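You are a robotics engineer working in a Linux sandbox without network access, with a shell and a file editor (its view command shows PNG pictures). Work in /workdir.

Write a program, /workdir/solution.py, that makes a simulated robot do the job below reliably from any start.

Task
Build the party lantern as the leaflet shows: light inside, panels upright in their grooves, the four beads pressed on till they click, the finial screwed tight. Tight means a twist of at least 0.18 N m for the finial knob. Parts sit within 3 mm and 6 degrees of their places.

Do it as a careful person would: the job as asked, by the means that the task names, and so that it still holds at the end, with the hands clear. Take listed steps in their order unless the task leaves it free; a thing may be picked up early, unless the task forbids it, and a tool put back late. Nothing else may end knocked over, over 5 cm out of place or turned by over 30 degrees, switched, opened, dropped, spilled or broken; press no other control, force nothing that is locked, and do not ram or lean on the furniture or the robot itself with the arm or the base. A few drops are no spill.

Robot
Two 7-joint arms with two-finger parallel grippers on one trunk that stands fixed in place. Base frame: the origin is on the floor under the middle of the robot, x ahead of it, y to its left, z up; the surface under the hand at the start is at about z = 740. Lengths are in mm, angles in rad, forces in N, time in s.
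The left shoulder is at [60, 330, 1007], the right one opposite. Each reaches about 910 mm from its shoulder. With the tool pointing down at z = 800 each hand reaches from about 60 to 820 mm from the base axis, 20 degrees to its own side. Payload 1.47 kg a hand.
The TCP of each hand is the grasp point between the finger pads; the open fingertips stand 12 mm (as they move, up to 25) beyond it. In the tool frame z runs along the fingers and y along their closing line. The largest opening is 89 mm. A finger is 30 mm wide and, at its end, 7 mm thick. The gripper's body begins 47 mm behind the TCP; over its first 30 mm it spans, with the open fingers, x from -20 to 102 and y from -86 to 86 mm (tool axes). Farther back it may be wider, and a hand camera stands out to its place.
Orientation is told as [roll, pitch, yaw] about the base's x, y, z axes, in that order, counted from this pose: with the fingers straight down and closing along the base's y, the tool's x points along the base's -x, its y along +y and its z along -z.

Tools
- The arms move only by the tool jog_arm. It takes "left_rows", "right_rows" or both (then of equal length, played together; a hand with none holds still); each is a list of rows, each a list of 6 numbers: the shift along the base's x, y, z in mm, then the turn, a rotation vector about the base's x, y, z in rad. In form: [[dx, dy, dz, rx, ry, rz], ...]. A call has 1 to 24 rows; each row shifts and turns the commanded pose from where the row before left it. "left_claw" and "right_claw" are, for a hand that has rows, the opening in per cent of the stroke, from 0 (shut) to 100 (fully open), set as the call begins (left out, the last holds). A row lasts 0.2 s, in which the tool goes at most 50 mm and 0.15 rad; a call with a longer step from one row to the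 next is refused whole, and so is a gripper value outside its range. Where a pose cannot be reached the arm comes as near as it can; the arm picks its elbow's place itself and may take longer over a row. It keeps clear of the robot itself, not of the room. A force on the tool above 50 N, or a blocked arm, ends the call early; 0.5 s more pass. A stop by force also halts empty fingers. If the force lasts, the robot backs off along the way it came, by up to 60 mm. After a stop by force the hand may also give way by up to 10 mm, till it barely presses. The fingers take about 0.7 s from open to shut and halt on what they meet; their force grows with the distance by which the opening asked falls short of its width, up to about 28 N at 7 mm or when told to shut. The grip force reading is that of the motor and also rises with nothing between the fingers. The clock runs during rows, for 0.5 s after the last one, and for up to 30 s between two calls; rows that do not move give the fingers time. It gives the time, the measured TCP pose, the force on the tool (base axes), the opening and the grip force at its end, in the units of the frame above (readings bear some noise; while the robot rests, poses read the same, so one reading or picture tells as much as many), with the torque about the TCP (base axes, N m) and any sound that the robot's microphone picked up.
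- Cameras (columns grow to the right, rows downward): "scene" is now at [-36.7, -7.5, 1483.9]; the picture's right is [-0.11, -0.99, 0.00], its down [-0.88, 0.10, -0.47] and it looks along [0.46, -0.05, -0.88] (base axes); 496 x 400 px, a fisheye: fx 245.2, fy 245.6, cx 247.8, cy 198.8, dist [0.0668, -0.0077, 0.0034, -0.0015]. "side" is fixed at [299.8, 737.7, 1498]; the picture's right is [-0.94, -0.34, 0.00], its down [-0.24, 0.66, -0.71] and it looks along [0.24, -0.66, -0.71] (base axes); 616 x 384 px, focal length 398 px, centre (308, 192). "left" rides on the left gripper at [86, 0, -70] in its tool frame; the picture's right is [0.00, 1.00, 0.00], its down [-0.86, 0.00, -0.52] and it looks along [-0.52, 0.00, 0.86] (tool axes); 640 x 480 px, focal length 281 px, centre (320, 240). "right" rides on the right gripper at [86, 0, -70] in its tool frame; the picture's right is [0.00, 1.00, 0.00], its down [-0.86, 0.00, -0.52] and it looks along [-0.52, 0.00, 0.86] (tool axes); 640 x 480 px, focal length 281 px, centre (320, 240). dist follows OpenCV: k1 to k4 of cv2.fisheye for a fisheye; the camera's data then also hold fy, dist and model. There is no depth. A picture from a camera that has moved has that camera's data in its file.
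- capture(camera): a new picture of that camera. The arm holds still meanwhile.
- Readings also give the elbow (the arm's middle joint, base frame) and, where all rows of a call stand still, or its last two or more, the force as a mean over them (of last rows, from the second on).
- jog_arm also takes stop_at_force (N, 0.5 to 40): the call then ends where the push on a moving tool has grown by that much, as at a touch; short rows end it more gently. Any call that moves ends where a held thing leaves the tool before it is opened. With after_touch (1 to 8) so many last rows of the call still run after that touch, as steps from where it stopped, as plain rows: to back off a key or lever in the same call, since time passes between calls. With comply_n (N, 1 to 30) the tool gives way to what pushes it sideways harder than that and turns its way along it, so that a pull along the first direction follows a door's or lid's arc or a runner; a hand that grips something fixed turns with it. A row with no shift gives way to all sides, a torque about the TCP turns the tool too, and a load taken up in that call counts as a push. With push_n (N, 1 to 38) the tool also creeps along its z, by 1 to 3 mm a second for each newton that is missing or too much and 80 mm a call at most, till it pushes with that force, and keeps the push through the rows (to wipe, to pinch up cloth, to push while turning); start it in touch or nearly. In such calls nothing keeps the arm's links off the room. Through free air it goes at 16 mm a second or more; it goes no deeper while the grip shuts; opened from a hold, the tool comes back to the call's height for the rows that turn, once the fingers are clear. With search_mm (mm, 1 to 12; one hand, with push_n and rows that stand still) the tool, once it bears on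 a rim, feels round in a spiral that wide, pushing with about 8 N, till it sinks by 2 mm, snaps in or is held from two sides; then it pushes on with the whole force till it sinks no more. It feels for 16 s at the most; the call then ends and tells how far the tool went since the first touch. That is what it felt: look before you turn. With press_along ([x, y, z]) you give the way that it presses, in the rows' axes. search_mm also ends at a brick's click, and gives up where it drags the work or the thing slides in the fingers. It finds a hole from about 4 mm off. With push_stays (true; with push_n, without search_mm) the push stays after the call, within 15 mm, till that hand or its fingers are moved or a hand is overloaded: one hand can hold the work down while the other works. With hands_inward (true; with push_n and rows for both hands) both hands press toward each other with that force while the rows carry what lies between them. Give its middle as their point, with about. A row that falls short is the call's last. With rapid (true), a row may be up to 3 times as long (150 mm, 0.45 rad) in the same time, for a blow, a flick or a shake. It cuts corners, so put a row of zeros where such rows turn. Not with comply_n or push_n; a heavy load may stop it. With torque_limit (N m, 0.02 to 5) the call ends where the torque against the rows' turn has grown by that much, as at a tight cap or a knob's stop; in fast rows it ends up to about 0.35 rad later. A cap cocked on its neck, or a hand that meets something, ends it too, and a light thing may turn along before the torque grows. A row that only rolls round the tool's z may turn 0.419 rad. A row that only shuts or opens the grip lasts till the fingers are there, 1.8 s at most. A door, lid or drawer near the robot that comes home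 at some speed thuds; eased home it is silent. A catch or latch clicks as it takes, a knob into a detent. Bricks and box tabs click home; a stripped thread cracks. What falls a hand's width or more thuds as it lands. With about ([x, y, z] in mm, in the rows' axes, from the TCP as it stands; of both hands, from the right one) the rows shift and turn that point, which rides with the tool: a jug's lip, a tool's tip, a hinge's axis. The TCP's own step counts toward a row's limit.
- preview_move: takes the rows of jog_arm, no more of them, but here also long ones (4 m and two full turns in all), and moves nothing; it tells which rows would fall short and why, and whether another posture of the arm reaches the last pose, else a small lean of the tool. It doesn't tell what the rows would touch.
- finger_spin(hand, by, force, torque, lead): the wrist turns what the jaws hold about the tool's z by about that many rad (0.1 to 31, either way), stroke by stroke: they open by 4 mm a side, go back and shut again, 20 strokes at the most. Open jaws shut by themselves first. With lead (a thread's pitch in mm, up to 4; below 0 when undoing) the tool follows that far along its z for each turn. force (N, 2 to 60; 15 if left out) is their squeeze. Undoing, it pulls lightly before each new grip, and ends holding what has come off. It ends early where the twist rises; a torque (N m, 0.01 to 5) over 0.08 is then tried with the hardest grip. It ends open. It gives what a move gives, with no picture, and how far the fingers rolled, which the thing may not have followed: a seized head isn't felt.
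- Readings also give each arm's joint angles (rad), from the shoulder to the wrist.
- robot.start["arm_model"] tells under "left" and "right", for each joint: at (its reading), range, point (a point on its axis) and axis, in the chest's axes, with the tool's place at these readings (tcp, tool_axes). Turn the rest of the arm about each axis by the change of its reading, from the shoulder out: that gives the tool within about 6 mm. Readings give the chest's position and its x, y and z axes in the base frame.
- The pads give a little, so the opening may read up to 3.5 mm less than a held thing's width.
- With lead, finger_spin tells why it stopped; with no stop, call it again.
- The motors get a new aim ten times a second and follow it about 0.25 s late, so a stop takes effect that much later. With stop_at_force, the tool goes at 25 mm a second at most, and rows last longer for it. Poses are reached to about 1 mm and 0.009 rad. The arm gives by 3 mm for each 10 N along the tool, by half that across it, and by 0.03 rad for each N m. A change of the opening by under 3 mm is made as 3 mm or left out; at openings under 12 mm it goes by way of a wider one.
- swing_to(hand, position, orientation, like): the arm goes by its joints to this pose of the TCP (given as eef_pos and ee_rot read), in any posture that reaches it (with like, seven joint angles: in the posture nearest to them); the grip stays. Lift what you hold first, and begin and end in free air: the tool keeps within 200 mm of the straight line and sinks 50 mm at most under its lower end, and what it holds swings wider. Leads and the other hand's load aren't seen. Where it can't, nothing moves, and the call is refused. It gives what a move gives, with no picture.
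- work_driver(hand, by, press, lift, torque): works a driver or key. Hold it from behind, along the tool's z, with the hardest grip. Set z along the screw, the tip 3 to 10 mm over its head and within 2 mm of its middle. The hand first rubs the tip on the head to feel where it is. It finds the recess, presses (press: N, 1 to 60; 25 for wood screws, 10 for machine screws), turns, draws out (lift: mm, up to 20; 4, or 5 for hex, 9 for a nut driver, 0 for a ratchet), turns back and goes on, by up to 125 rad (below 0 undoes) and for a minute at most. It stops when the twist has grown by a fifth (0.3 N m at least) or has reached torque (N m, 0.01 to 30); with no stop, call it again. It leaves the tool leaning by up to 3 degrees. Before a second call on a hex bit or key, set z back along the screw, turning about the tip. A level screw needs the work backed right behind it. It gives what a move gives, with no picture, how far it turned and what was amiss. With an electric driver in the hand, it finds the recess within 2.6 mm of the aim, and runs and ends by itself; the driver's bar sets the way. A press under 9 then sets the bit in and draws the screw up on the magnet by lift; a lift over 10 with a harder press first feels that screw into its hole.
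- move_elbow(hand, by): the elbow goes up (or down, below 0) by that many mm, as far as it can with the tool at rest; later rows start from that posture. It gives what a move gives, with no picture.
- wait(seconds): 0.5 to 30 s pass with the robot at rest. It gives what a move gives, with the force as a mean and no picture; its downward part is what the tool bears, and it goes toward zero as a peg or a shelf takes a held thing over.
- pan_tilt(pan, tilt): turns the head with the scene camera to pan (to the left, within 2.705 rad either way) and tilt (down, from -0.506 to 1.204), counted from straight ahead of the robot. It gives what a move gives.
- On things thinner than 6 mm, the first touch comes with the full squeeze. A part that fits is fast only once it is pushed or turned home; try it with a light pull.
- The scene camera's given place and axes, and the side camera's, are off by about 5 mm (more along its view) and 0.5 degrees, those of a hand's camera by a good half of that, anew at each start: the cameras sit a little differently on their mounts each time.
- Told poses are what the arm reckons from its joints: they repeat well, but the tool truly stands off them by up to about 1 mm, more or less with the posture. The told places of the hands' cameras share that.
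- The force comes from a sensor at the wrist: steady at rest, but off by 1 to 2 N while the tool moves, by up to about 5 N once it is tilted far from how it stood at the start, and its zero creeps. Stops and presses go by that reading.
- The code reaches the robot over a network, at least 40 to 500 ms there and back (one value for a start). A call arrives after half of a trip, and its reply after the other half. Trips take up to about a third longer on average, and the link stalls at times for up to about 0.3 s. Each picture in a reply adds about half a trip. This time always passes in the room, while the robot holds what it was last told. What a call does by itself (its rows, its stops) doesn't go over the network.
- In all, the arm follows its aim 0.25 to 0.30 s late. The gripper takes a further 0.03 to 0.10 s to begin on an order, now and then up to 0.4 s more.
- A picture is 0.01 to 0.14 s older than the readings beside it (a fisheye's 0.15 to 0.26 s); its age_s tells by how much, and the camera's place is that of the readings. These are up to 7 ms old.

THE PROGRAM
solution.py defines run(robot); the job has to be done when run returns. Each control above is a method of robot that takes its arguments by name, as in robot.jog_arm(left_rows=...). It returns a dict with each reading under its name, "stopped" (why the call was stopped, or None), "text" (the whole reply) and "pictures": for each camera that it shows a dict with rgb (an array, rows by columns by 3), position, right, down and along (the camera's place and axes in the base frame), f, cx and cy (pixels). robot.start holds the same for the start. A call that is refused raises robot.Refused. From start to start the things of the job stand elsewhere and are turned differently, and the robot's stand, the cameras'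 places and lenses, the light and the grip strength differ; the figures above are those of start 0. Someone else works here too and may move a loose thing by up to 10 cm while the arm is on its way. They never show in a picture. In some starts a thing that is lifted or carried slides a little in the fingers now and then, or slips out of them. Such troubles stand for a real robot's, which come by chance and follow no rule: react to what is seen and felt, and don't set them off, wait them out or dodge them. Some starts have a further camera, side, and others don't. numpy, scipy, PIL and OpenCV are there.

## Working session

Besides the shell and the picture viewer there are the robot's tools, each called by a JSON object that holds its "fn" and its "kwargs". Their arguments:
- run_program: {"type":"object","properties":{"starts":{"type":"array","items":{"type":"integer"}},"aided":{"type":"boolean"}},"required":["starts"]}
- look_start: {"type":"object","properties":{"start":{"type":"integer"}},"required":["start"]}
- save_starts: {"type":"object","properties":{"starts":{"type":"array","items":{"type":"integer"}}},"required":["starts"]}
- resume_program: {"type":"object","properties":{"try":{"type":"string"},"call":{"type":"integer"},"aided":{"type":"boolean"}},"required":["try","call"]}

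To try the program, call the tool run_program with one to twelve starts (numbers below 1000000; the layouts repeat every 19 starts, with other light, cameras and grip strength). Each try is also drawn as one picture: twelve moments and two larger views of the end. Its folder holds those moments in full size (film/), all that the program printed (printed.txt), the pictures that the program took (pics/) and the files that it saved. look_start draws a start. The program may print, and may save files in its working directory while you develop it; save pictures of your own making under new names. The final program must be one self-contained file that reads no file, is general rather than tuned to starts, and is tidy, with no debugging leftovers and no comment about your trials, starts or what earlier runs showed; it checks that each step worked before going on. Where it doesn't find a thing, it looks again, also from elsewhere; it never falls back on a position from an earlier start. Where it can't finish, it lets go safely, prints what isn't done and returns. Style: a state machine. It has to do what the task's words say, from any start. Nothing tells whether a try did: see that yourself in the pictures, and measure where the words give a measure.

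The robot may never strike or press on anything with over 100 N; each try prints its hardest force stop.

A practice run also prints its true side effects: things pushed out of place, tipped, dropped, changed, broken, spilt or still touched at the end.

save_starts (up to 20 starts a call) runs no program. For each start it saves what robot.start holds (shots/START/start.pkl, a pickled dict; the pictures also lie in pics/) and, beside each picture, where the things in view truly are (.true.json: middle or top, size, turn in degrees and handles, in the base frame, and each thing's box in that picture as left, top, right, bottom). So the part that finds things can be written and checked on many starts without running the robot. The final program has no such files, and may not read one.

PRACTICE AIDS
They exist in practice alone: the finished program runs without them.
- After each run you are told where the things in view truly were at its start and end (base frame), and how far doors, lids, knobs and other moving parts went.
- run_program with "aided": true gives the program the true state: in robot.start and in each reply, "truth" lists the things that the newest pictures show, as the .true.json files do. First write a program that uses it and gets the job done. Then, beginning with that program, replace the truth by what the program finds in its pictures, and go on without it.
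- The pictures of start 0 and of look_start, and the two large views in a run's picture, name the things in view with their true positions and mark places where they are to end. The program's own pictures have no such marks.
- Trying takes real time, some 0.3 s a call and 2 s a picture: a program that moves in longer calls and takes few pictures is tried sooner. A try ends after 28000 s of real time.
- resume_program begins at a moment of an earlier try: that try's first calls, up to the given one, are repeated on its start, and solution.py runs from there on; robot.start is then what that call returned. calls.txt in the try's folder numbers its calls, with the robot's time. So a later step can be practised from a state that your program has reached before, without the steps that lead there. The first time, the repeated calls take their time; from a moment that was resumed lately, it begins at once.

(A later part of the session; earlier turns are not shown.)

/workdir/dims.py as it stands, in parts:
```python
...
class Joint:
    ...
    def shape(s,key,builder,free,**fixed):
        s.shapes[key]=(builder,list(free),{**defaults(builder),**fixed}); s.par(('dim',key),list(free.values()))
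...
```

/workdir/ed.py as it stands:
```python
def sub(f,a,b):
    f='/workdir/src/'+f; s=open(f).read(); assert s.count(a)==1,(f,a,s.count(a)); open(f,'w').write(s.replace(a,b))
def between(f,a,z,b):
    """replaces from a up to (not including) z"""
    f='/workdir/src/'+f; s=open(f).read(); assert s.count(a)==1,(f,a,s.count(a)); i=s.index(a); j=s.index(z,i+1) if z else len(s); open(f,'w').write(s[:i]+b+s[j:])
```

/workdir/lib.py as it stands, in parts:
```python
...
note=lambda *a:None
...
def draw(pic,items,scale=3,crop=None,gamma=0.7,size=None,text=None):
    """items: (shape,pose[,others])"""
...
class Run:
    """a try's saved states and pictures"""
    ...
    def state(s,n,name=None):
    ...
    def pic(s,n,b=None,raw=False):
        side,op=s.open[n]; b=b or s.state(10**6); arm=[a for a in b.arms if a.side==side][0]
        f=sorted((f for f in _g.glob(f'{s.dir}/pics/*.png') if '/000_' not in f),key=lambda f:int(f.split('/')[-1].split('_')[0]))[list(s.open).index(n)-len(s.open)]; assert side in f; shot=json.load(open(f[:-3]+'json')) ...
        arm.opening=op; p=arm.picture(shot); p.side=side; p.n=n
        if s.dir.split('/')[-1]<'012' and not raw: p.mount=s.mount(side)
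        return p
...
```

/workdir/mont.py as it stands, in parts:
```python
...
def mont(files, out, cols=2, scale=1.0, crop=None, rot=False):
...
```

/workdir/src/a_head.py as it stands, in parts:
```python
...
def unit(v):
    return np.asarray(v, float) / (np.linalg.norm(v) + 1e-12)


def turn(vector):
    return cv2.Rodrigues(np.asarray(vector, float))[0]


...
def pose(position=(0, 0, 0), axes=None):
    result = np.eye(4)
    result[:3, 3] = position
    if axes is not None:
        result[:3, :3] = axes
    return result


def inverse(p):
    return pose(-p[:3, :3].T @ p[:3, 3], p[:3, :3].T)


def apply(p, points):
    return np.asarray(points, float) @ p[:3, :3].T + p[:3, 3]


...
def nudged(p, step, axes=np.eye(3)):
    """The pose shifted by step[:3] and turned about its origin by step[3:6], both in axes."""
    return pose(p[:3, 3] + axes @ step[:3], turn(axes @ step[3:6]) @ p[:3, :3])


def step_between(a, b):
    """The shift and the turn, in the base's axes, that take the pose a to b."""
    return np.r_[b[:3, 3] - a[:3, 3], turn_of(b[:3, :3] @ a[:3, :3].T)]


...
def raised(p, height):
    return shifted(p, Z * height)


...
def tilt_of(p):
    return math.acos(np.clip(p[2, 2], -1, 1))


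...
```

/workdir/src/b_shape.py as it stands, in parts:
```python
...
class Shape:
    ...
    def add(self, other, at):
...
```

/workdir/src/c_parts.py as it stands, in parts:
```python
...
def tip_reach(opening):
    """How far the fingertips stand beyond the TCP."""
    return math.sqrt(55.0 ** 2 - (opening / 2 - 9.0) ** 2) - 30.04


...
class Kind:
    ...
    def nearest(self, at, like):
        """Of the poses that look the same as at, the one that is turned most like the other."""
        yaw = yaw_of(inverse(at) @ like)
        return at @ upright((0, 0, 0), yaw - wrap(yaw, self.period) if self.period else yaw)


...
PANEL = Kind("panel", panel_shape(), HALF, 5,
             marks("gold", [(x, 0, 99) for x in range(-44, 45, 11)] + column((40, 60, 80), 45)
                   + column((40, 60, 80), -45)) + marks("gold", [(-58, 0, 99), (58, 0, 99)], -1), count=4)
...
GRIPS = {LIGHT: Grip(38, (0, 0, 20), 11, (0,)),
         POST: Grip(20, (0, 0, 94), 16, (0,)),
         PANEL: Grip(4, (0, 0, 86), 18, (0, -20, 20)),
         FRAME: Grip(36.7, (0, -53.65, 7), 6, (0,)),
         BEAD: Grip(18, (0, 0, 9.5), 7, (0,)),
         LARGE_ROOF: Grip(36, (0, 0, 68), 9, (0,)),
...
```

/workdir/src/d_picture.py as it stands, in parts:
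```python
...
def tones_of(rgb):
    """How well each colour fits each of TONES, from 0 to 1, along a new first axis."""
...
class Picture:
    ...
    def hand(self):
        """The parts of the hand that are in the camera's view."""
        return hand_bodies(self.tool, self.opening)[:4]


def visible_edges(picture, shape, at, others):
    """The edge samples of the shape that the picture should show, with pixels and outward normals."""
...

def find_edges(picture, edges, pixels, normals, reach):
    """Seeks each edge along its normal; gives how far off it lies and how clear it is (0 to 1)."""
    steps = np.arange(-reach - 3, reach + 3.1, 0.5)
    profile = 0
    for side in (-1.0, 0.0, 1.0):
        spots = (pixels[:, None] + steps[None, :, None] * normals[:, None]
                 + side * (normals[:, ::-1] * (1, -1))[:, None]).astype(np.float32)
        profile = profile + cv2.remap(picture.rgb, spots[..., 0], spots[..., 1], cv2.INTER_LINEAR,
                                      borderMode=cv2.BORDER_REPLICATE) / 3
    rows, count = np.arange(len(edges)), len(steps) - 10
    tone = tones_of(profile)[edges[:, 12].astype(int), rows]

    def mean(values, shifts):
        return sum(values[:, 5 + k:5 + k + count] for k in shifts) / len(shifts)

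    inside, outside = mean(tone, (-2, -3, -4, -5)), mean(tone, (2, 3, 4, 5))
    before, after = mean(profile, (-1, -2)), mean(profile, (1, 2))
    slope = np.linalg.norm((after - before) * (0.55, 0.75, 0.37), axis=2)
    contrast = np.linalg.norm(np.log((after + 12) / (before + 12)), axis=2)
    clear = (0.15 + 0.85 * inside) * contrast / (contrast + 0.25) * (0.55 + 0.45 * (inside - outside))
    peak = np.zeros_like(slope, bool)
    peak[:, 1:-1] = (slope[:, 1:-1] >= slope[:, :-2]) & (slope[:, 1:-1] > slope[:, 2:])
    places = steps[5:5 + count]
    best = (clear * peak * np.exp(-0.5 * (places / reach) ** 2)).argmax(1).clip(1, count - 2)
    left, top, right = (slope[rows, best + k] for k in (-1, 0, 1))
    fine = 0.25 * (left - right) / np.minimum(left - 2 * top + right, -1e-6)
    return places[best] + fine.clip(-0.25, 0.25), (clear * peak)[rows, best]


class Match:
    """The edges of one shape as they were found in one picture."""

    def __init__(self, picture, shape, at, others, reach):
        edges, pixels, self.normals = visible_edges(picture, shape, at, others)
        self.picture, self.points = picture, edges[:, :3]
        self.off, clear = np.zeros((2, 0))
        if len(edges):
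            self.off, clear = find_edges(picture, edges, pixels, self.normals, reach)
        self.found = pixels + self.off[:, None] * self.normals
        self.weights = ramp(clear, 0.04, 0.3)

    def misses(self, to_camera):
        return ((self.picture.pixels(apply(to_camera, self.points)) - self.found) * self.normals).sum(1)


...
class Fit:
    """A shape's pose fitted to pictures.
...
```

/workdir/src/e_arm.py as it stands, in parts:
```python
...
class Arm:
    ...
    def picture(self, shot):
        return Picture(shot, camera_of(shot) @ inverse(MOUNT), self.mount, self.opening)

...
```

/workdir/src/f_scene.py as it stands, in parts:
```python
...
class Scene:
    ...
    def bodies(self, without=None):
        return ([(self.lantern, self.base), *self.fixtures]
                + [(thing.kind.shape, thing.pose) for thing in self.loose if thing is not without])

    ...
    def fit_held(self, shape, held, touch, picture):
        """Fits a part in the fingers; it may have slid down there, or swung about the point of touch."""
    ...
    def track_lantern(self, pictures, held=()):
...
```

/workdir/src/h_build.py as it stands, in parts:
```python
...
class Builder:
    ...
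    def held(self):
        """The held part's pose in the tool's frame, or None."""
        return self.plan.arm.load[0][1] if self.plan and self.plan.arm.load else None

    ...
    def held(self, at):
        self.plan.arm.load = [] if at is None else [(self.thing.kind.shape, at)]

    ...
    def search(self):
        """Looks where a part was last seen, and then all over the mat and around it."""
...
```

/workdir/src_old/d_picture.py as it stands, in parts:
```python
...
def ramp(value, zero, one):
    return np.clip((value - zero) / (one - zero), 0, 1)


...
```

```bash
cd /workdir && cat > tt.py <<'E'
import glob,re,collections
C=collections.defaultdict(list)
for d in sorted(glob.glob('runs/01[01]_*')):
    kind=None;cur=None
    for l in open(d+'/log.txt'):
        m=re.match(r'== (\w+) call (\d+) .* cpu \d+ (.*) (\d+) tries (\d+)',l)
        if m:
            st,kind,left=m[1],m[3],int(m[4])
            if st=='seat': cur=[d[5:],int(m[2]),left]; C[kind].append(cur)
            else: cur=None
        elif cur is not None:
            m=re.match(r'\s+(lowered|searched) (\S+) \[(.*)\]',l)
            if m: cur.append('%s%.0f/%s'%(m[1][0],float(m[2]),m[3].split()[2]))
for k,v in C.items():
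    ok=[c for c in v if len(c)==4]
    print(k,len(v),'clean',len(ok),collections.Counter(c[3].split('/')[0] for c in ok).most_common())
    seen=set()
    for c in v:
        if len(c)>4 and (c[0],c[2]) not in seen: print('   ',*c); seen.add((c[0],c[2]))
E
python3 tt.py
```

```text
light 14 clean 14 [('l1', 10), ('l0', 2), ('l-0', 1), ('l2', 1)]
post 58 clean 45 [('l-1', 16), ('l0', 12), ('l-0', 9), ('l-2', 4), ('l1', 3), ('l2', 1)]
    010_start12 99 15 l102/-1.5 s22/-0.1 l1/0.4
    010_start12 121 14 l100/-0.8 s20/-0.3 l1/0.5
    010_start9 84 15 l97/0.2 s17/0 l1/0.6
    010_start9 111 14 l99/0.1 s18/0.1 l2/1.0
    011_start10 110 14 l12/0 s10/7.4 l10/-0.2 s9/5.9
    011_start13 86 15 l130/1.1 s50/0.7 l0/0.9
    011_start13 112 14 l134/0 s54/-0.2 l3/0.6 s3/7.6 l3/0.5 s2/8.2
    011_start17 64 16 l129/-0.6 s48/-0.2 l-0/0.1
    011_start17 87 15 l130/-0.6 s49/-0.3 l-1/3.0
    011_start17 112 14 l130/-0.3 s50/-0.1 l-0/-0.1
    011_start17 138 13 l129/-0.7 s50/-0.1 l1/0.4
panel 66 clean 44 [('l-0', 14), ('l1', 9), ('l0', 7), ('l-2', 7), ('l-1', 6), ('l10', 1)]
    010_start9 184 11 l51/1.1 s0/1.0
    011_start0 170 11 l99/0 s19/-0.2 l-0/5.5
    011_start10 196 11 l8/0.3 s4/6.2 l3/0.3
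    011_start11 211 11 l98/0 s17/-0.3 l0/4.3
    011_start11 240 10 l101/0.4 s95/7.9 l95/0.9 s93/8.6 l93/1.1
    011_start13 201 11 l98/-0.3 s17/0 l-2/1.9
    011_start13 245 9 l5/0.9 s3/10.9 l4/0.3
    011_start17 183 11 l99/-0.7 s19/-0.7 l-1/4.5
    011_start18 161 11 l99/-0.1 s18/0.1 l-1/3.8
    011_start18 211 9 l101/1.6 s99/8.1 l99/-0.2
top frame 10 clean 8 [('l-0', 3), ('l0', 3), ('l1', 2)]
    011_start0 233 8 l20/-0.6 s0/0.4 l0/1.7
    011_start17 253 8 l20/-2.0 s0/-1.4 l0/-0.9
bead 35 clean 32 [('l2', 10), ('l1', 10), ('l9', 4), ('l0', 4), ('l7', 2), ('l8', 1), ('l-0', 1)]
    011_start17 278 7 l9/-0.8 s-0/-0.3 l-0/3.2
    011_start17 301 6 l10/-0.5 s1/-0.1 l1/-0.2
large roof 6 clean 6 [('l0', 3), ('l-0', 3)]
small roof 6 clean 6 [('l-0', 4), ('l-1', 1), ('l0', 1)]
finial 6 clean 5 [('l7', 4), ('l6', 1)]
    011_start15 461 1 l10/0.8 s8/8.1 l8/1.3
```

```bash
cd /workdir && cp -r src src_v2 && cat > /tmp/e.py <<'E'
import sys; sys.path.insert(0,'/workdir')
from ed import *
between('d_picture.py','def find_edges(','class Match:','''def edge_profiles(picture, edges, pixels, normals, reach):
    """Steps along each edge's normal, with the colour's slope there and how clear an edge it is (0 to 1)."""
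    steps = np.arange(-reach - 3, reach + 3.1, 0.5)
    profile = 0
    for side in (-1.0, 0.0, 1.0):
        spots = (pixels[:, None] + steps[None, :, None] * normals[:, None]
                 + side * (normals[:, ::-1] * (1, -1))[:, None]).astype(np.float32)
        profile = profile + cv2.remap(picture.rgb, spots[..., 0], spots[..., 1], cv2.INTER_LINEAR,
                                      borderMode=cv2.BORDER_REPLICATE) / 3
    tone = tones_of(profile)[edges[:, 12].astype(int), np.arange(len(edges))]

    def mean(values, shifts):
        return sum(values[:, 5 + k:len(steps) - 5 + k] for k in shifts) / len(shifts)

    inside, outside = mean(tone, (-2, -3, -4, -5)), mean(tone, (2, 3, 4, 5))
    before, after = mean(profile, (-1, -2)), mean(profile, (1, 2))
    slope = np.linalg.norm((after - before) * (0.55, 0.75, 0.37), axis=2)
    contrast = np.linalg.norm(np.log((after + 12) / (before + 12)), axis=2)
    clear = (0.15 + 0.85 * inside) * contrast / (contrast + 0.25) * (0.55 + 0.45 * (inside - outside))
    peak = np.zeros_like(slope, bool)
    peak[:, 1:-1] = (slope[:, 1:-1] >= slope[:, :-2]) & (slope[:, 1:-1] > slope[:, 2:])
    return steps[5:-5], slope, clear * peak


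def find_edges(picture, edges, pixels, normals, reach):
    """Seeks each edge along its normal; gives how far off it lies and how clear it is."""
    places, slope, clear = edge_profiles(picture, edges, pixels, normals, reach)
    rows = np.arange(len(edges))
    best = (clear * np.exp(-0.5 * (places / reach) ** 2)).argmax(1).clip(1, len(places) - 2)
    left, top, right = (slope[rows, best + k] for k in (-1, 0, 1))
    fine = 0.25 * (left - right) / np.minimum(left - 2 * top + right, -1e-6)
    return places[best] + fine.clip(-0.25, 0.25), clear[rows, best]


def level_scores(picture, shape, at, others, poses):
    """For each of many poses near at, how well the edges that run across the picture show there."""
    edges, pixels, normals = visible_edges(picture, shape, at, others)
    level = np.flatnonzero(np.abs(normals[:, 1]) > 0.8)
    if len(level) < 4:
        return np.zeros(len(poses))
    edges, pixels, normals = (item[level[::len(level) // 30 + 1]] for item in (edges, pixels, normals))
    places, _, clear = edge_profiles(picture, edges, pixels, normals, 110)
    clear = cv2.dilate(np.float32(ramp(clear, 0.02, 0.2)), np.ones((1, 5)))
    views = inverse(picture.camera) @ poses
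    local = np.einsum("nij,mj->nmi", views[:, :3, :3], edges[:, :3]) + views[:, None, :3, 3]
    steps = 2 * (((picture.pixels(local) - pixels) * normals).sum(2) - places[0])
    return clear[np.arange(len(edges)), steps.round().astype(int).clip(0, len(places) - 1)].mean(1)


''')
E
python3 /tmp/e.py
cat > t10.py <<'E'
"""held parts: collects (run, call, kind, held-before, truth) for all see_held pictures"""
from lib import *
import re,glob
NAMES={'panel':'blossom panel','post':'lantern post','light':'battery light','top frame':'top frame','bead':'corner bead','large roof':'large roof','small roof':'small roof','finial':'finial'}
out=[]
for d in sorted(glob.glob('runs/011_*')):
    r=Run(d[5:]); n=0; last=None; kind=None; grasp=None; st=None
    for l in open(d+'/log.txt'):
        m=re.match(r'== (\w+) call (\d+) .* cpu \d+ (.*) (\d+) tries (\d+)',l)
        if m: st,kind=m[1],m[3]
        m=re.match(r'(\d+) capture',l)
        if m:
            n=int(m[1]); T=[]
        if l.strip().startswith('TRUTH'): T=[t for t in l.strip()[6:].split(' | ')]
        if l.strip().startswith('track') and st=='grasp': grasp=n
        if l.strip().startswith('held'): out.append(dict(run=d[5:],n=n,kind=kind,st=st,grasp=grasp,truth=[t for t in T if t.startswith(NAMES[kind])],line=l.strip()))
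pickle.dump(out,open('/tmp/held.pkl','wb')); print(len(out), Counter(o['kind'] for o in out))
E
python3 t10.py
```

```text
610 Counter({'panel': 199, 'post': 180, 'bead': 101, 'light': 38, 'top frame': 34, 'finial': 26, 'large roof': 17, 'small roof': 15})
```

```bash
cd /workdir && cat > /tmp/e.py <<'E'
import sys; sys.path.insert(0,'/workdir')
from ed import *
between('f_scene.py','    def fit_held(','    def track_lantern(','''    def fit_held(self, shape, held, touch, picture):
        """Fits a part in the fingers; it may have slid down there, or swung about the point of touch."""
        tool, others = picture.tool, self.bodies()

        def fitted(guess, swing):
            return Fit(shape, guess, [picture], [1, 0.4, 1, 0.004, swing, 0.004], others, tool[:3, :3], (5, 4, 3, 2))

        best = fitted(tool @ held, 0.003)
        note("held", inverse(tool) @ best.pose, best.support, best.level_support, best.count)  #dev
        if best.level_support < 0.75:
            slips = np.mgrid[-3:3.1, -10:28, -0.48:0.49:0.015].reshape(3, -1).T     # across, down, swing
            across, pivot = unit(np.cross(tool[:3, 1], Z)), tool @ pose(Z * touch)
            poses = np.tile(pivot, (len(slips), 1, 1))
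            poses[:, :3, :3] = tool[:3, :3] @ Rotation.from_rotvec(slips[:, 2:] * Y).as_matrix()
            poses[:, :3, 3] += slips[:, :2] @ (across, -Z)
            poses = poses @ inverse(pivot) @ tool @ held
            scores = level_scores(picture, shape, best.pose, [*others, *picture.hand()], poses)
            scores -= np.abs(slips) @ (0.02, 0.003, 0.25)
            fits = []
            for _ in range(4):
                index = scores.argmax()
                fits.append(fitted(poses[index], 0.02))
                scores[(np.abs(slips - slips[index]) < (4, 2.5, 0.05)).all(1)] = -1
            moved = max(fits, key=lambda fit: fit.level_support + fit.support)
            if moved.level_support > max(0.5, best.level_support + 0.2) and moved.support > best.support - 0.05:
                best = moved
                note("slid", inverse(tool) @ best.pose, best.support, best.level_support, best.count)  #dev
        return best

''')
E
python3 /tmp/e.py
cat > t11.py <<'E'
"""held parts against truth"""
from lib import *
import re
kindname=sys.argv[1]; H=[h for h in pickle.load(open('/tmp/held.pkl','rb')) if h['kind']==kindname and (len(sys.argv)<3 or h['run'].endswith(sys.argv[2]))]
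R={}
for h in H:
    r=R.get(h['run']) or R.setdefault(h['run'],Run(h['run']))
    b=r.state(h['n']-1); kind=b.thing.kind; g=r.state(h['grasp'],'grasp'); 
    p=r.pic(h['n'],b); pg=r.pic(h['grasp'],b); plan=b.plan
    b.scene.loose=[t for t in b.scene.loose if t is not b.thing]
    held=inverse(plan.hold.tool)
    part=kind.nearest(g.thing.pose,plan.pick.part)
    gs=step_between(held,inverse(pg.tool)@part)
    held=nudged(held,gs*[0,0,1,0,1,0])
    t0=time.time(); f=b.scene.fit_held(kind.shape,held,tip_reach(GRIPS[kind].width)-8,p); dt=time.time()-t0
    s=step_between(held,inverse(p.tool)@f.pose); mid=apply(f.pose,kind.shape.middle); tr=''
    for t in h['truth']:
        m=re.search(r'\[(.*)\] y(\S+) t(\S+)',t); c=np.array(eval(m[1]))
        if np.linalg.norm(c-mid)<40: tr='err %s tilt %.1f true %s'%((mid-c)@p.tool[:3,:3],math.degrees(tilt_of(f.pose)),m[3])
    print(h['run'][9:],h['n'],h['st'],'g%.0f'%(gs[4]*1e3),'x%.1f z%.1f sw%.0f'%(s[0],s[2],s[4]*1e3),'s%.2f l%.2f'%(f.support,f.level_support),tr,'%.1fs'%dt if dt>.3 else '')
E
python3 t11.py panel start18
```

```text
18 133 grasp g-1 x-0.3 z0.5 sw-0 s0.87 l0.64 err [1.04 0.3  0.69] tilt 0.3 true 0.0 
18 135 line_up g-1 x-0.0 z0.6 sw1 s0.97 l0.72 err [1.92 0.25 0.18] tilt 0.3 true 0.0 
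18 140 seat g-1 x0.2 z0.4 sw-1 s0.86 l0.62 err [ 1.77  0.74 -0.25] tilt 0.2 true 0.0 
18 155 grasp g-1 x-0.4 z0.4 sw0 s0.86 l0.63 err [ 0.82  0.18 -0.01] tilt 0.1 true 0.0 0.4s
18 157 line_up g-1 x-0.8 z1.0 sw2 s0.93 l0.47 err [ 0.35 -1.23  0.81] tilt 0.2 true 0.0 0.3s
18 163 seat g-1 x-1.0 z0.6 sw-0 s0.93 l0.48 err [-0.29 -0.67  0.88] tilt 0.3 true 0.0 0.4s
18 166 seat g-1 x-0.2 z0.3 sw-0 s0.66 l0.15 err [ 0.95 -1.48 -0.45] tilt 0.2 true 0.0 
18 180 grasp g1 x0.7 z0.7 sw-0 s0.94 l0.65 err [0.82 0.38 0.4 ] tilt 0.1 true 0.0 0.4s
18 183 line_up g1 x0.8 z0.7 sw1 s0.88 l0.57 err [-0.49 -0.13  0.24] tilt 0.1 true 0.0 0.4s
18 188 line_up g1 x0.7 z0.7 sw1 s0.87 l0.57 err [-0.96 -0.4   0.36] tilt 0.2 true 0.0 0.3s
18 193 seat g1 x0.1 z0.9 sw-0 s0.95 l0.57 err [-1.36 -1.02  0.17] tilt 0.2 true 0.0 0.3s
18 207 grasp g6 x-0.6 z0.6 sw-0 s0.71 l0.58 err [ 0.44 -0.43  0.49] tilt 0.1 true 0.0 
18 209 line_up g6 x-0.5 z0.3 sw-1 s0.94 l0.52 err [ 0.68 -0.85 -0.37] tilt 0.2 true 0.0 0.4s
18 213 seat g6 x-0.9 z0.6 sw-1 s0.94 l0.47 err [ 0.6  -1.14  0.66] tilt 0.4 true 1.0 0.3s
18 216 seat g6 x-1.7 z-0.1 sw1 s0.83 l0.00 err [-2.17 -1.26  0.74] tilt 1.5 true 6.0 0.4s
18 219 line_up g6 x4.9 z0.3 sw90 s0.95 l0.55 err [ 1.   -1.01  1.28] tilt 5.4 true 5.0 
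18 223 seat g6 x5.3 z-1.3 sw86 s0.96 l0.62 err [ 0.97 -1.38 -0.46] tilt 5.2 true 5.0 
18 226 seat g6 x6.7 z-1.7 sw103 s0.86 l0.63 err [ 1.5  -1.23 -0.4 ] tilt 6.7 true 7.0 
18 229 line_up g6 x6.6 z-1.6 sw103 s0.95 l0.68 err [ 0.94 -1.14 -0.43] tilt 6.1 true 6.0 
18 233 seat g6 x6.7 z-1.7 sw105 s0.93 l0.64 err [ 1.35 -0.75  0.01] tilt 6.2 true 6.0 
18 236 seat g6 x8.9 z-1.6 sw137 s0.92 l0.56 err [ 1.38 -1.79  0.16] tilt 8.9 true 9.0 
18 239 line_up g6 x8.6 z-2.4 sw130 s0.93 l0.62 err [ 0.72 -1.25 -0.41] tilt 7.9 true 8.0 
18 242 line_up g6 x8.6 z-2.4 sw130 s0.92 l0.60  
18 248 seat g6 x8.6 z-1.5 sw135 s0.94 l0.62 err [ 0.48 -1.17  0.83] tilt 8.2 true 8.0 
18 251 seat g6 x10.2 z-2.6 sw156 s0.91 l0.55 err [ 1.34 -1.2  -0.17] tilt 9.9 true 10.0 
18 254 line_up g6 x10.1 z-2.6 sw155 s0.94 l0.60 err [ 1.19 -1.71  0.4 ] tilt 9.4 true 9.0 
18 258 seat g6 x10.2 z-2.6 sw156 s0.93 l0.59 err [ 0.53 -1.12  0.03] tilt 9.4 true 10.0 
18 261 seat g6 x11.1 z-1.3 sw183 s0.93 l0.52 err [ 0.17 -1.28  1.54] tilt 11.5 true 11.0 
18 264 line_up g6 x11.1 z-2.1 sw178 s0.94 l0.58 err [ 0.62 -0.9   1.23] tilt 10.6 true 10.0 
18 268 seat g6 x11.4 z-4.4 sw166 s0.91 l0.53 err [ 0.98 -1.51 -0.97] tilt 9.9 true 10.0 
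18 271 seat g6 x-1.0 z-0.1 sw1 s0.71 l0.06 err [-3.09 -0.96  2.61] tilt 1.0 true 12.0 
18 274 line_up g6 x12.5 z-2.4 sw199 s0.93 l0.53 err [ 0.4  -1.13  1.38] tilt 11.6 true 11.0 
18 277 line_up g6 x12.5 z-2.5 sw198 s0.94 l0.57 err [ 0.73 -1.31  1.57] tilt 11.6 true 11.0 
18 281 seat g6 x12.5 z-2.6 sw199 s0.94 l0.57 err [ 0.66 -1.35  0.84] tilt 11.9 true 12.0 
18 284 seat g6 x13.2 z-2.8 sw209 s0.94 l0.56 err [ 0.29 -0.79  0.97] tilt 13.2 true 13.0 
18 288 line_up g6 x14.0 z-4.3 sw211 s0.92 l0.57 err [ 0.74 -1.59 -0.35] tilt 12.1 true 12.0 
18 292 seat g6 x13.9 z-2.8 sw223 s0.92 l0.53 err [ 0.19 -1.09  1.68] tilt 13.2 true 13.0 
18 295 seat g6 x14.5 z-3.9 sw224 s0.92 l0.50 err [ 1.2  -1.45  1.04] tilt 14.0 true 14.0 
18 298 line_up g6 x14.5 z-4.4 sw219 s0.92 l0.59 err [ 1.2  -1.79  0.11] tilt 12.6 true 13.0 
18 304 seat g6 x14.6 z-4.5 sw222 s0.92 l0.59 err [ 0.85 -1.45  0.38] tilt 12.9 true 13.0 
18 307 seat g6 x15.2 z-4.7 sw229 s0.90 l0.52 err [ 0.61 -1.62 -0.39] tilt 14.1 true 14.0 
18 310 set_down g6 x14.5 z-3.2 sw230 s0.82 l0.56 err [-0.29 -0.29  1.55] tilt 13.4 true 13.0 
```

```bash
cd /workdir && cat > t12.py <<'E'
"""held parts: collects cases"""
from lib import *
import re
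H=pickle.load(open('/tmp/held.pkl','rb')); R={}; out=[]
for h in H:
    r=R.get(h['run']) or R.setdefault(h['run'],Run(h['run']))
    b=r.state(h['n']-1); kind=b.thing.kind; g=r.state(h['grasp'],'grasp'); 
    p=r.pic(h['n'],b); pg=r.pic(h['grasp'],b); plan=b.plan
    held=inverse(plan.hold.tool)
    part=kind.nearest(g.thing.pose,plan.pick.part)
    gs=step_between(held,inverse(pg.tool)@part)
    h['held']=nudged(held,gs*[0,0,1,0,1,0]); h['lean']=plan.hold.lean; h['true']=None
    for t in h['truth']:
        m=re.search(r'\[(.*)\] y(\S+) t(\S+)',t); c=np.array(eval(m[1]))
        if np.linalg.norm(c-apply(p.tool@held,kind.shape.middle))<40: h['true']=(c,float(m[3]))
pickle.dump(H,open('/tmp/held2.pkl','wb'))
E
python3 t12.py
cat > t13.py <<'E'
"""held parts: plain and disturbed"""
from lib import *
K={k.name:k for k in GRIPS}; rng=np.random.default_rng(0); R={}
for name in sys.argv[1].split(','):
    kind=K[name]; H=[h for h in pickle.load(open('/tmp/held2.pkl','rb')) if h['kind']==name]; H=H[::max(1,len(H)//int(sys.argv[2]))]
    touch=tip_reach(GRIPS[kind].width)-8; tot=Counter(); L=[]
    for h in H:
        r=R.get(h['run']) or R.setdefault(h['run'],Run(h['run'])); b=r.state(h['n']-1); p=r.pic(h['n'],b); b.scene.loose=[t for t in b.scene.loose if t is not b.thing]
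        f=b.scene.fit_held(kind.shape,h['held'],touch,p); mid=apply(f.pose,kind.shape.middle); tag='%s %d %s lean%.0f'%(h['run'][9:],h['n'],h['st'],math.degrees(h['lean']))
        s=step_between(h['held'],inverse(p.tool)@f.pose); st='seat' if h['st']=='seat' else 'air'; tot[st]+=1; L.append(f.level_support)
        if h['true']:
            e=(mid-h['true'][0])@p.tool[:3,:3]; dt=math.degrees(tilt_of(f.pose))-h['true'][1]
            if abs(e[0])>2.6 or abs(e[2])>2.6 or abs(dt)>1.6: print(name,tag,'WRONG',e,'tilt err %.1f'%dt,'moved',s[[0,2]],'sw%.0f'%(s[4]*1e3),'s%.2f l%.2f'%(f.support,f.level_support)); tot[st+' wrong']+=1; continue
        if st=='seat': continue
        slide,swing=rng.uniform(0,14),rng.uniform(-.3,.3)*(rng.random()<.5); pivot=p.tool@pose(Z*touch)
        guess=inverse(p.tool)@pivot@pose(axes=turn(Y*swing))@inverse(raised(pivot,-slide))@f.pose
        g=b.scene.fit_held(kind.shape,guess,touch,p); d=step_between(inverse(p.tool)@f.pose,inverse(p.tool)@g.pose)
        if np.abs(d[[0,2]]).max()>1.5 or abs(d[4])>.025: tot['missed']+=1; print(name,tag,'slide %.0f swing %.2f'%(slide,swing),'miss',d[[0,2]],'%.0f'%(d[4]*1e3),'right s%.2f l%.2f got s%.2f l%.2f'%(f.support,f.level_support,g.support,g.level_support))
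    print('##',name,dict(tot),'level',np.percentile(L,[5,25,50,75]))
E
(python3 t13.py panel,light,bead 70 > /tmp/a.txt &  python3 t13.py "post,top frame,large roof,small roof,finial" 60 > /tmp/b.txt; wait); cat /tmp/a.txt /tmp/b.txt | cut -c1-170
```

```text
panel 10 192 line_up lean0 slide 10 swing -0.07 miss [-0.81  4.33] 15 right s0.78 l0.60 got s0.83 l0.55
panel 10 201 seat lean0 WRONG [ 2.99 -1.4  -5.38] tilt err 0.7 moved [-0.06 -0.2 ] sw-0 s0.47 l0.27
panel 10 208 line_up lean0 WRONG [ 1.33 -0.8  -4.34] tilt err -0.7 moved [-0.89  1.08] sw0 s0.65 l0.49
panel 10 215 seat lean0 WRONG [ 2.54 -1.15 -4.32] tilt err -0.2 moved [-0.4   0.39] sw-0 s0.63 l0.11
panel 11 188 line_up lean0 slide 7 swing 0.00 miss [ 1.21 -4.91] -1 right s0.62 l0.55 got s0.55 l0.19
panel 11 238 line_up lean0 slide 12 swing -0.00 miss [  1.17 -10.28] -1 right s0.67 l0.64 got s0.38 l0.03
panel 11 251 line_up lean0 WRONG [1.62 0.04 1.68] tilt err -3.4 moved [-0.3   0.73] sw-0 s0.61 l0.01
panel 11 257 seat lean0 WRONG [4.52 0.61 4.99] tilt err -12.3 moved [0.59 0.86] sw-1 s0.44 l0.05
panel 11 263 line_up lean0 WRONG [-2.68  0.59  6.27] tilt err -1.0 moved [-28.58  -4.57] sw-384 s0.61 l0.60
panel 11 270 seat lean0 WRONG [-0.77  0.68  9.21] tilt err -4.1 moved [-33.21  -6.99] sw-485 s0.62 l0.64
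panel 11 277 seat lean0 WRONG [ 9.26  0.98 12.51] tilt err -32.8 moved [0.2  0.88] sw-1 s0.27 l0.02
panel 13 183 seat lean0 WRONG [-3.39  0.33 -0.28] tilt err 0.1 moved [-0.72 -0.15] sw0 s0.78 l0.34
panel 13 199 line_up lean0 slide 3 swing 0.23 miss [ 1.28 -1.99] -0 right s0.82 l0.33 got s0.84 l0.54
panel 13 241 grasp lean0 slide 11 swing -0.16 miss [-1.76  7.01] 24 right s0.79 l0.45 got s0.90 l0.52
panel 13 247 seat lean0 WRONG [ 1.73  1.96 -4.9 ] tilt err 0.2 moved [0.48 1.67] sw-0 s0.48 l0.28
panel 15 179 grasp lean0 slide 3 swing 0.27 miss [-4.04  1.91] -21 right s0.87 l0.66 got s0.86 l0.56
panel 15 228 line_up lean0 slide 6 swing 0.00 miss [-0.94  5.03] 19 right s0.82 l0.45 got s0.84 l0.51
panel 16 208 line_up lean0 slide 13 swing -0.00 miss [-0.44  2.49] 9 right s0.84 l0.52 got s0.85 l0.52
panel 17 226 line_up lean0 WRONG [ 1.61  0.52 -2.98] tilt err 0.0 moved [-0.06 15.06] sw0 s0.81 l0.51
panel 18 183 line_up lean0 slide 8 swing -0.00 miss [ 1.25 -4.79] 1 right s0.88 l0.57 got s0.73 l0.15
panel 18 216 seat lean0 WRONG [-2.17 -1.26  0.74] tilt err -4.5 moved [-1.68 -0.06] sw1 s0.83 l0.00
panel 18 264 line_up lean0 slide 1 swing 0.20 miss [-0.44  5.5 ] 34 right s0.94 l0.58 got s0.94 l0.57
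panel 18 271 seat lean0 WRONG [-3.09 -0.96  2.61] tilt err -11.0 moved [-1.   -0.14] sw1 s0.71 l0.06
panel 5 197 grasp lean0 slide 12 swing -0.16 miss [-11.08 -11.32] -164 right s0.89 l0.68 got s0.50 l0.04
panel 5 263 line_up lean0 slide 6 swing 0.00 miss [-0.81  4.52] 16 right s0.82 l0.53 got s0.85 l0.57
panel 7 163 line_up lean0 slide 8 swing 0.21 miss [14.27 -9.72] 209 right s0.68 l0.47 got s0.34 l0.10
panel 7 210 line_up lean0 slide 0 swing -0.08 miss [-6.94 -0.15] -80 right s0.73 l0.33 got s0.63 l0.02
## panel {'air': 59, 'seat': 41, 'missed': 14, 'seat wrong': 9, 'air wrong': 4} level [0.06 0.46 0.55 0.62]
light 0 39 grasp lean0 WRONG [ 1.1   1.09 -0.32] tilt err -1.9 moved [-0.31 -0.99] sw-1 s0.63 l0.67
light 0 41 line_up lean0 WRONG [-0.47  1.67 -0.14] tilt err -2.8 moved [-0.39 -0.89] sw-1 s0.49 l0.63
light 0 44 seat lean0 WRONG [-2.09  1.66  0.23] tilt err -2.9 moved [-1.78 -0.13] sw1 s0.40 l0.58
## light {'air': 26, 'air wrong': 2, 'seat': 12, 'seat wrong': 1} level [0.58 0.66 0.73 0.83]
bead 0 260 grasp lean0 slide 11 swing -0.00 miss [ 0.24 -1.38] -115 right s0.68 l0.73 got s0.70 l0.79
bead 0 296 grasp lean0 slide 7 swing 0.00 miss [-1.05  0.82] -34 right s0.74 l0.72 got s0.79 l0.72
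bead 0 298 line_up lean0 slide 9 swing 0.25 miss [0.14 2.1 ] 273 right s0.74 l0.72 got s0.52 l0.57
bead 1 272 grasp lean0 slide 12 swing -0.07 miss [ -0.09 -11.87] -71 right s0.71 l0.68 got s0.27 l0.17
bead 1 274 line_up lean0 slide 14 swing 0.17 miss [-0.07 -0.99] -121 right s0.77 l0.64 got s0.77 l0.66
bead 1 303 grasp lean0 slide 6 swing 0.23 miss [-0.37 -1.04] -197 right s0.75 l0.65 got s0.63 l0.52
bead 1 305 line_up lean0 slide 10 swing 0.00 miss [-2.95  1.97] -311 right s0.64 l0.66 got s0.64 l0.60
bead 1 330 grasp lean0 slide 5 swing 0.18 miss [0.15 0.33] 55 right s0.74 l0.64 got s0.74 l0.65
bead 1 332 line_up lean0 slide 5 swing -0.00 miss [ 0.79 -0.02] 116 right s0.71 l0.58 got s0.69 l0.62
bead 13 318 grasp lean0 slide 2 swing -0.06 miss [ 0.16 -0.55] -56 right s0.71 l0.69 got s0.63 l0.65
bead 13 320 line_up lean0 slide 10 swing 0.21 miss [-2.24  0.9 ] -225 right s0.70 l0.73 got s0.64 l0.64
bead 13 346 line_up lean0 slide 12 swing -0.00 miss [ 1.26 -1.54] -3 right s0.68 l0.58 got s0.58 l0.54
bead 13 412 line_up lean0 slide 13 swing -0.00 miss [ 2.16 -4.81] -309 right s0.80 l0.70 got s0.59 l0.70
bead 13 458 grasp lean0 slide 10 swing -0.00 miss [-0.05 -0.21] -30 right s0.67 l0.60 got s0.72 l0.58
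bead 13 460 line_up lean0 slide 8 swing -0.24 miss [-0.42 -0.48] -111 right s0.72 l0.55 got s0.75 l0.57
bead 15 295 grasp lean10 slide 13 swing 0.00 miss [-0.11 -0.63] -92 right s0.69 l0.80 got s0.68 l0.76
bead 15 297 line_up lean10 slide 13 swing 0.05 miss [-0.26  0.08] -67 right s0.74 l0.61 got s0.78 l0.62
bead 15 327 grasp lean0 WRONG [-1.1  -0.31  0.4 ] tilt err 1.9 moved [0.86 0.91] sw0 s0.69 l0.68
bead 15 329 line_up lean0 slide 10 swing 0.00 miss [-1.88  2.3 ] -2 right s0.78 l0.74 got s0.72 l0.70
bead 15 355 grasp lean0 slide 7 swing 0.00 miss [0.41 0.01] 49 right s0.74 l0.67 got s0.79 l0.76
bead 15 357 line_up lean0 slide 5 swing -0.20 miss [ 0.61 -2.72] -197 right s0.74 l0.67 got s0.57 l0.50
bead 15 360 line_up lean0 slide 11 swing -0.00 miss [ 0.48 -1.81] -121 right s0.74 l0.68 got s0.68 l0.62
bead 16 280 grasp lean10 slide 2 swing 0.14 miss [ 1.04 -0.2 ] 135 right s0.73 l0.65 got s0.64 l0.65
bead 16 302 grasp lean0 slide 7 swing 0.24 miss [-0.18 -0.83] -125 right s0.74 l0.69 got s0.73 l0.71
bead 16 305 line_up lean0 slide 10 swing -0.10 miss [ 0.01 -0.67] -84 right s0.72 l0.65 got s0.69 l0.63
bead 16 326 grasp lean0 slide 9 swing -0.08 miss [-0.01 -2.11] -362 right s0.79 l0.68 got s0.69 l0.60
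bead 16 328 line_up lean0 slide 13 swing -0.00 miss [ 4.1 -8. ] -470 right s0.72 l0.65 got s0.56 l0.61
bead 16 351 line_up lean0 slide 11 swing 0.03 miss [-2.69  1.28] -343 right s0.72 l0.71 got s0.69 l0.62
bead 17 272 grasp lean0 slide 8 swing -0.00 miss [-0.53  0.05] -69 right s0.76 l0.68 got s0.72 l0.62
bead 17 274 line_up lean0 slide 10 swing 0.00 miss [-2.99  1.88] -311 right s0.72 l0.62 got s0.67 l0.59
bead 17 299 line_up lean0 slide 6 swing 0.00 miss [ 2.25 -3.2 ] 0 right s0.71 l0.61 got s0.63 l0.54
bead 17 366 grasp lean0 slide 13 swing -0.09 miss [-0.6  -1.87] -573 right s0.69 l0.63 got s0.52 l0.54
bead 17 368 line_up lean0 WRONG [ 0.03 -1.67 -0.48] tilt err -1.8 moved [-0.12  0.31] sw-0 s0.72 l0.62
bead 17 398 grasp lean0 slide 12 swing 0.05 miss [ -0.29 -11.52] 51 right s0.66 l0.59 got s0.34 l0.20
bead 17 400 line_up lean0 slide 4 swing -0.26 miss [ 0.01 -2.  ] -256 right s0.68 l0.60 got s0.58 l0.52
bead 5 305 grasp lean0 slide 8 swing -0.00 miss [-0.24 -0.25] -61 right s0.79 l0.64 got s0.78 l0.64
bead 5 307 line_up lean0 slide 2 swing -0.03 miss [ 0.2 -0.5] -29 right s0.86 l0.72 got s0.86 l0.73
bead 5 341 line_up lean0 slide 10 swing -0.25 miss [-1.54 -0.88] -669 right s0.71 l0.59 got s0.61 l0.63
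bead 7 253 grasp lean0 slide 7 swing -0.04 miss [0.18 0.23] 58 right s0.72 l0.64 got s0.72 l0.62
bead 7 255 line_up lean0 slide 3 swing 0.27 miss [ 2.82 -0.81] 267 right s0.74 l0.69 got s0.62 l0.62
bead 7 286 grasp lean0 slide 12 swing 0.19 miss [0.09 0.56] 71 right s0.74 l0.58 got s0.78 l0.60
bead 7 288 line_up lean0 slide 7 swing 0.00 miss [-0.45  1.3 ] 75 right s0.75 l0.62 got s0.75 l0.58
bead 7 320 grasp lean0 slide 12 swing 0.00 miss [  0.08 -11.41] 0 right s0.69 l0.64 got s0.21 l0.07
bead 7 322 line_up lean0 slide 13 swing 0.19 miss [-4.31 11.01] 475 right s0.76 l0.67 got s0.62 l0.57
bead 7 353 grasp lean60 slide 10 swing -0.25 miss [-2.42  4.93] 128 right s0.81 l0.63 got s0.74 l0.76
bead 7 355 set_down lean60 WRONG [-1.24  0.95  0.04] tilt err -2.7 moved [-1.74 -0.47] sw0 s0.73 l0.68
bead 7 375 grasp lean0 slide 6 swing -0.00 miss [-1.04  0.04] -161 right s0.74 l0.62 got s0.77 l0.62
bead 7 403 set_down lean0 slide 1 swing -0.30 miss [-1.75  0.27] -241 right s0.72 l0.60 got s0.75 l0.61
bead 8 264 grasp lean10 slide 14 swing -0.00 miss [ 2.25 -2.85] -19 right s0.73 l0.68 got s0.76 l0.66
bead 8 294 grasp lean20 slide 10 swing 0.00 miss [-1.51 -0.72] -283 right s0.80 l0.76 got s0.78 l0.70
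bead 8 296 line_up lean20 slide 14 swing 0.00 miss [-1.1  -2.78] -440 right s0.85 l0.76 got s0.70 l0.62
bead 8 328 grasp lean0 slide 12 swing 0.08 miss [  0.62 -11.61] 79 right s0.76 l0.67 got s0.39 l0.16
bead 8 330 line_up lean0 slide 7 swing -0.00 miss [-4.32  3.5 ] -360 right s0.78 l0.64 got s0.72 l0.61
bead 8 363 grasp lean0 WRONG [ 0.68  1.48 -0.57] tilt err 2.2 moved [-0.4   0.82] sw-0 s0.74 l0.61
bead 8 365 line_up lean0 WRONG [ 1.09  0.91 -0.77] tilt err -1.9 moved [-0.33  0.74] sw-0 s0.63 l0.53
bead 8 370 seat lean0 WRONG [ 0.88  0.37 -1.03] tilt err -1.7 moved [-0.26  0.78] sw-0 s0.76 l0.62
## bead {'air': 67, 'missed': 50, 'seat': 34, 'air wrong': 5, 'seat wrong': 1} level [0.58 0.62 0.67 0.7 ]
post 0 98 grasp lean0 slide 8 swing 0.00 miss [-6.84 13.6 ] -94 right s0.83 l0.55 got s0.75 l0.58
post 10 63 line_up lean10 slide 9 swing -0.00 miss [ 0.24 -7.73] -1 right s0.79 l0.45 got s0.65 l0.11
post 10 83 line_up lean0 slide 14 swing 0.00 miss [ -1.12 -13.34] -0 right s0.69 l0.19 got s0.57 l0.03
post 10 102 line_up lean0 WRONG [ -3.12  -0.12 -11.58] tilt err 0.1 moved [-0.22 -0.14] sw0 s0.47 l0.02
post 10 115 seat lean0 WRONG [-2.06  0.05 -9.65] tilt err 0.6 moved [0.79 0.92] sw1 s0.62 l0.16
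post 10 126 seat lean0 WRONG [-2.32  0.44 -8.93] tilt err 0.4 moved [0.43 0.71] sw0 s0.52 l0.07
post 10 147 line_up lean20 slide 10 swing -0.07 miss [-0.95  1.69] 8 right s0.91 l0.82 got s0.92 l0.87
post 11 163 grasp lean0 WRONG [-3.65  0.02 -1.19] tilt err 0.4 moved [ 0.18 -1.02] sw-0 s0.68 l0.14
post 11 172 seat lean0 WRONG [-3.36  0.49 -1.07] tilt err 0.2 moved [ 0.15 -0.72] sw1 s0.67 l0.14
post 13 61 line_up lean0 slide 8 swing -0.10 miss [-1.13  1.92] 14 right s0.81 l0.46 got s0.80 l0.51
post 13 82 line_up lean0 slide 12 swing -0.00 miss [ -0.01 -12.58] 1 right s0.76 l0.41 got s0.48 l0.04
post 13 114 seat lean0 WRONG [-0.88  1.63 -3.54] tilt err 0.5 moved [0.49 0.08] sw1 s0.55 l0.11
post 13 124 line_up lean0 slide 3 swing 0.23 miss [17.07 -5.06] 226 right s0.57 l0.28 got s0.16 l0.00
post 15 91 line_up lean0 slide 6 swing -0.18 miss [-0.73  1.71] 15 right s0.79 l0.58 got s0.82 l0.60
post 18 52 grasp lean0 slide 12 swing 0.00 miss [-0.91  1.88] 15 right s0.79 l0.61 got s0.80 l0.58
post 18 93 grasp lean0 slide 12 swing -0.01 miss [ -1.44 -11.19] -12 right s0.74 l0.48 got s0.46 l0.04
post 7 85 seat lean0 WRONG [ -0.31  -0.97 -13.55] tilt err 0.1 moved [0.38 0.16] sw1 s0.62 l0.15
## post {'air': 45, 'missed': 10, 'seat': 15, 'air wrong': 2, 'seat wrong': 5} level [0.11 0.45 0.64 0.72]
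top frame 0 228 grasp lean0 slide 4 swing 0.00 miss [ 0.87 -2.08] -2 right s0.78 l0.64 got s0.57 l0.48
## top frame {'air': 23, 'missed': 1, 'seat': 11} level [0.65 0.71 0.74 0.79]
large roof 13 492 line_up lean0 slide 8 swing 0.00 miss [ 1.19 -7.7 ] 0 right s0.86 l0.70 got s0.30 l0.59
large roof 15 388 line_up lean0 slide 2 swing -0.07 miss [-2.74 -0.63] -64 right s0.88 l0.87 got s0.55 l0.85
large roof 8 393 grasp lean0 slide 9 swing -0.00 miss [ 1.55 -8.09] 0 right s0.84 l0.74 got s0.32 l0.71
## large roof {'air': 12, 'missed': 3, 'seat': 5} level [0.6  0.7  0.77 0.87]
small roof 13 514 grasp lean0 slide 1 swing 0.05 miss [0.84 0.19] 45 right s0.85 l0.72 got s0.71 l0.63
small roof 15 413 line_up lean0 slide 7 swing 0.00 miss [1.95 4.73] 174 right s0.73 l0.54 got s0.55 l0.79
small roof 17 449 grasp lean0 slide 14 swing 0.17 miss [-0.16 14.25] 252 right s0.68 l0.49 got s0.46 l0.83
small roof 17 451 line_up lean0 slide 6 swing 0.23 miss [ 6.38 10.89] 405 right s0.69 l0.49 got s0.45 l0.76
small roof 8 438 line_up lean0 slide 5 swing 0.18 miss [4.47 3.21] 241 right s0.77 l0.58 got s0.47 l0.79
## small roof {'air': 10, 'missed': 5, 'seat': 5} level [0.49 0.57 0.66 0.74]
finial 13 580 grasp lean60 slide 5 swing -0.00 miss [-2.24 -3.72] -0 right s0.41 l0.19 got s0.40 l0.24
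finial 13 583 set_down lean60 slide 2 swing -0.06 miss [ 1.85 -1.79] -56 right s0.56 l0.35 got s0.56 l0.34
finial 15 434 grasp lean70 slide 12 swing -0.00 miss [ -4.52 -11.47] -0 right s0.57 l0.39 got s0.20 l0.10
finial 15 437 set_down lean70 slide 14 swing 0.00 miss [11.32 -6.67] -0 right s0.72 l0.46 got s0.19 l0.09
finial 15 456 grasp lean0 slide 13 swing -0.00 miss [ -1.27 -13.47] -0 right s0.77 l0.81 got s0.18 l0.15
finial 16 453 grasp lean70 slide 8 swing -0.24 miss [ -1.42 -11.78] -244 right s0.61 l0.39 got s0.26 l0.19
finial 16 479 line_up lean0 slide 13 swing 0.00 miss [ -0.97 -13.69] -0 right s0.77 l0.77 got s0.13 l0.11
finial 17 473 grasp lean90 slide 13 swing 0.05 miss [ -4.42 -11.05] 50 right s0.66 l0.41 got s0.28 l0.20
finial 17 476 set_down lean90 slide 10 swing 0.00 miss [ 4.31 -3.84] 1 right s0.77 l0.59 got s0.68 l0.70
finial 17 497 line_up lean0 slide 5 swing -0.20 miss [ 0.29 -1.78] -88 right s0.84 l0.76 got s0.77 l0.73
finial 8 461 grasp lean60 slide 11 swing -0.00 miss [0.06 1.03] 57 right s0.55 l0.42 got s0.65 l0.52
finial 8 464 set_down lean60 slide 2 swing 0.14 miss [ 2.35 -0.45] 135 right s0.70 l0.49 got s0.64 l0.51
finial 8 485 line_up lean0 slide 7 swing 0.24 miss [-0.08  1.19] 60 right s0.72 l0.79 got s0.70 l0.78
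## finial {'air': 20, 'missed': 13, 'seat': 6} level [0.36 0.47 0.74 0.78]
```

```bash
cd /workdir && cat > t14.py <<'E'
from lib import *
K={k.name:k for k in GRIPS}; H=pickle.load(open('/tmp/held2.pkl','rb')); ims=[]
for a in sys.argv[1:]:
    s,n=a.split(':'); h=[h for h in H if h['run']=='011_start'+s and h['n']==int(n)][0]; kind=K[h['kind']]
    r=Run(h['run']); b=r.state(h['n']-1); p=r.pic(h['n'],b); b.scene.loose=[t for t in b.scene.loose if t is not b.thing]
    at=p.tool@h['held']
    if h['true']: at=raised(at,h['true'][0][2]-apply(at,kind.shape.middle)[2])
    ims.append(draw(p,[(kind.shape,at)],crop=[265,110,375,440] if kind is PANEL else [265,110,375,330],scale=2.6,text=a))
mont(ims,'v/a.png',len(ims))
E
python3 t14.py 10:83 10:102 11:163 13:124 10:208 17:226 13:199
```

```text
(no output)
```

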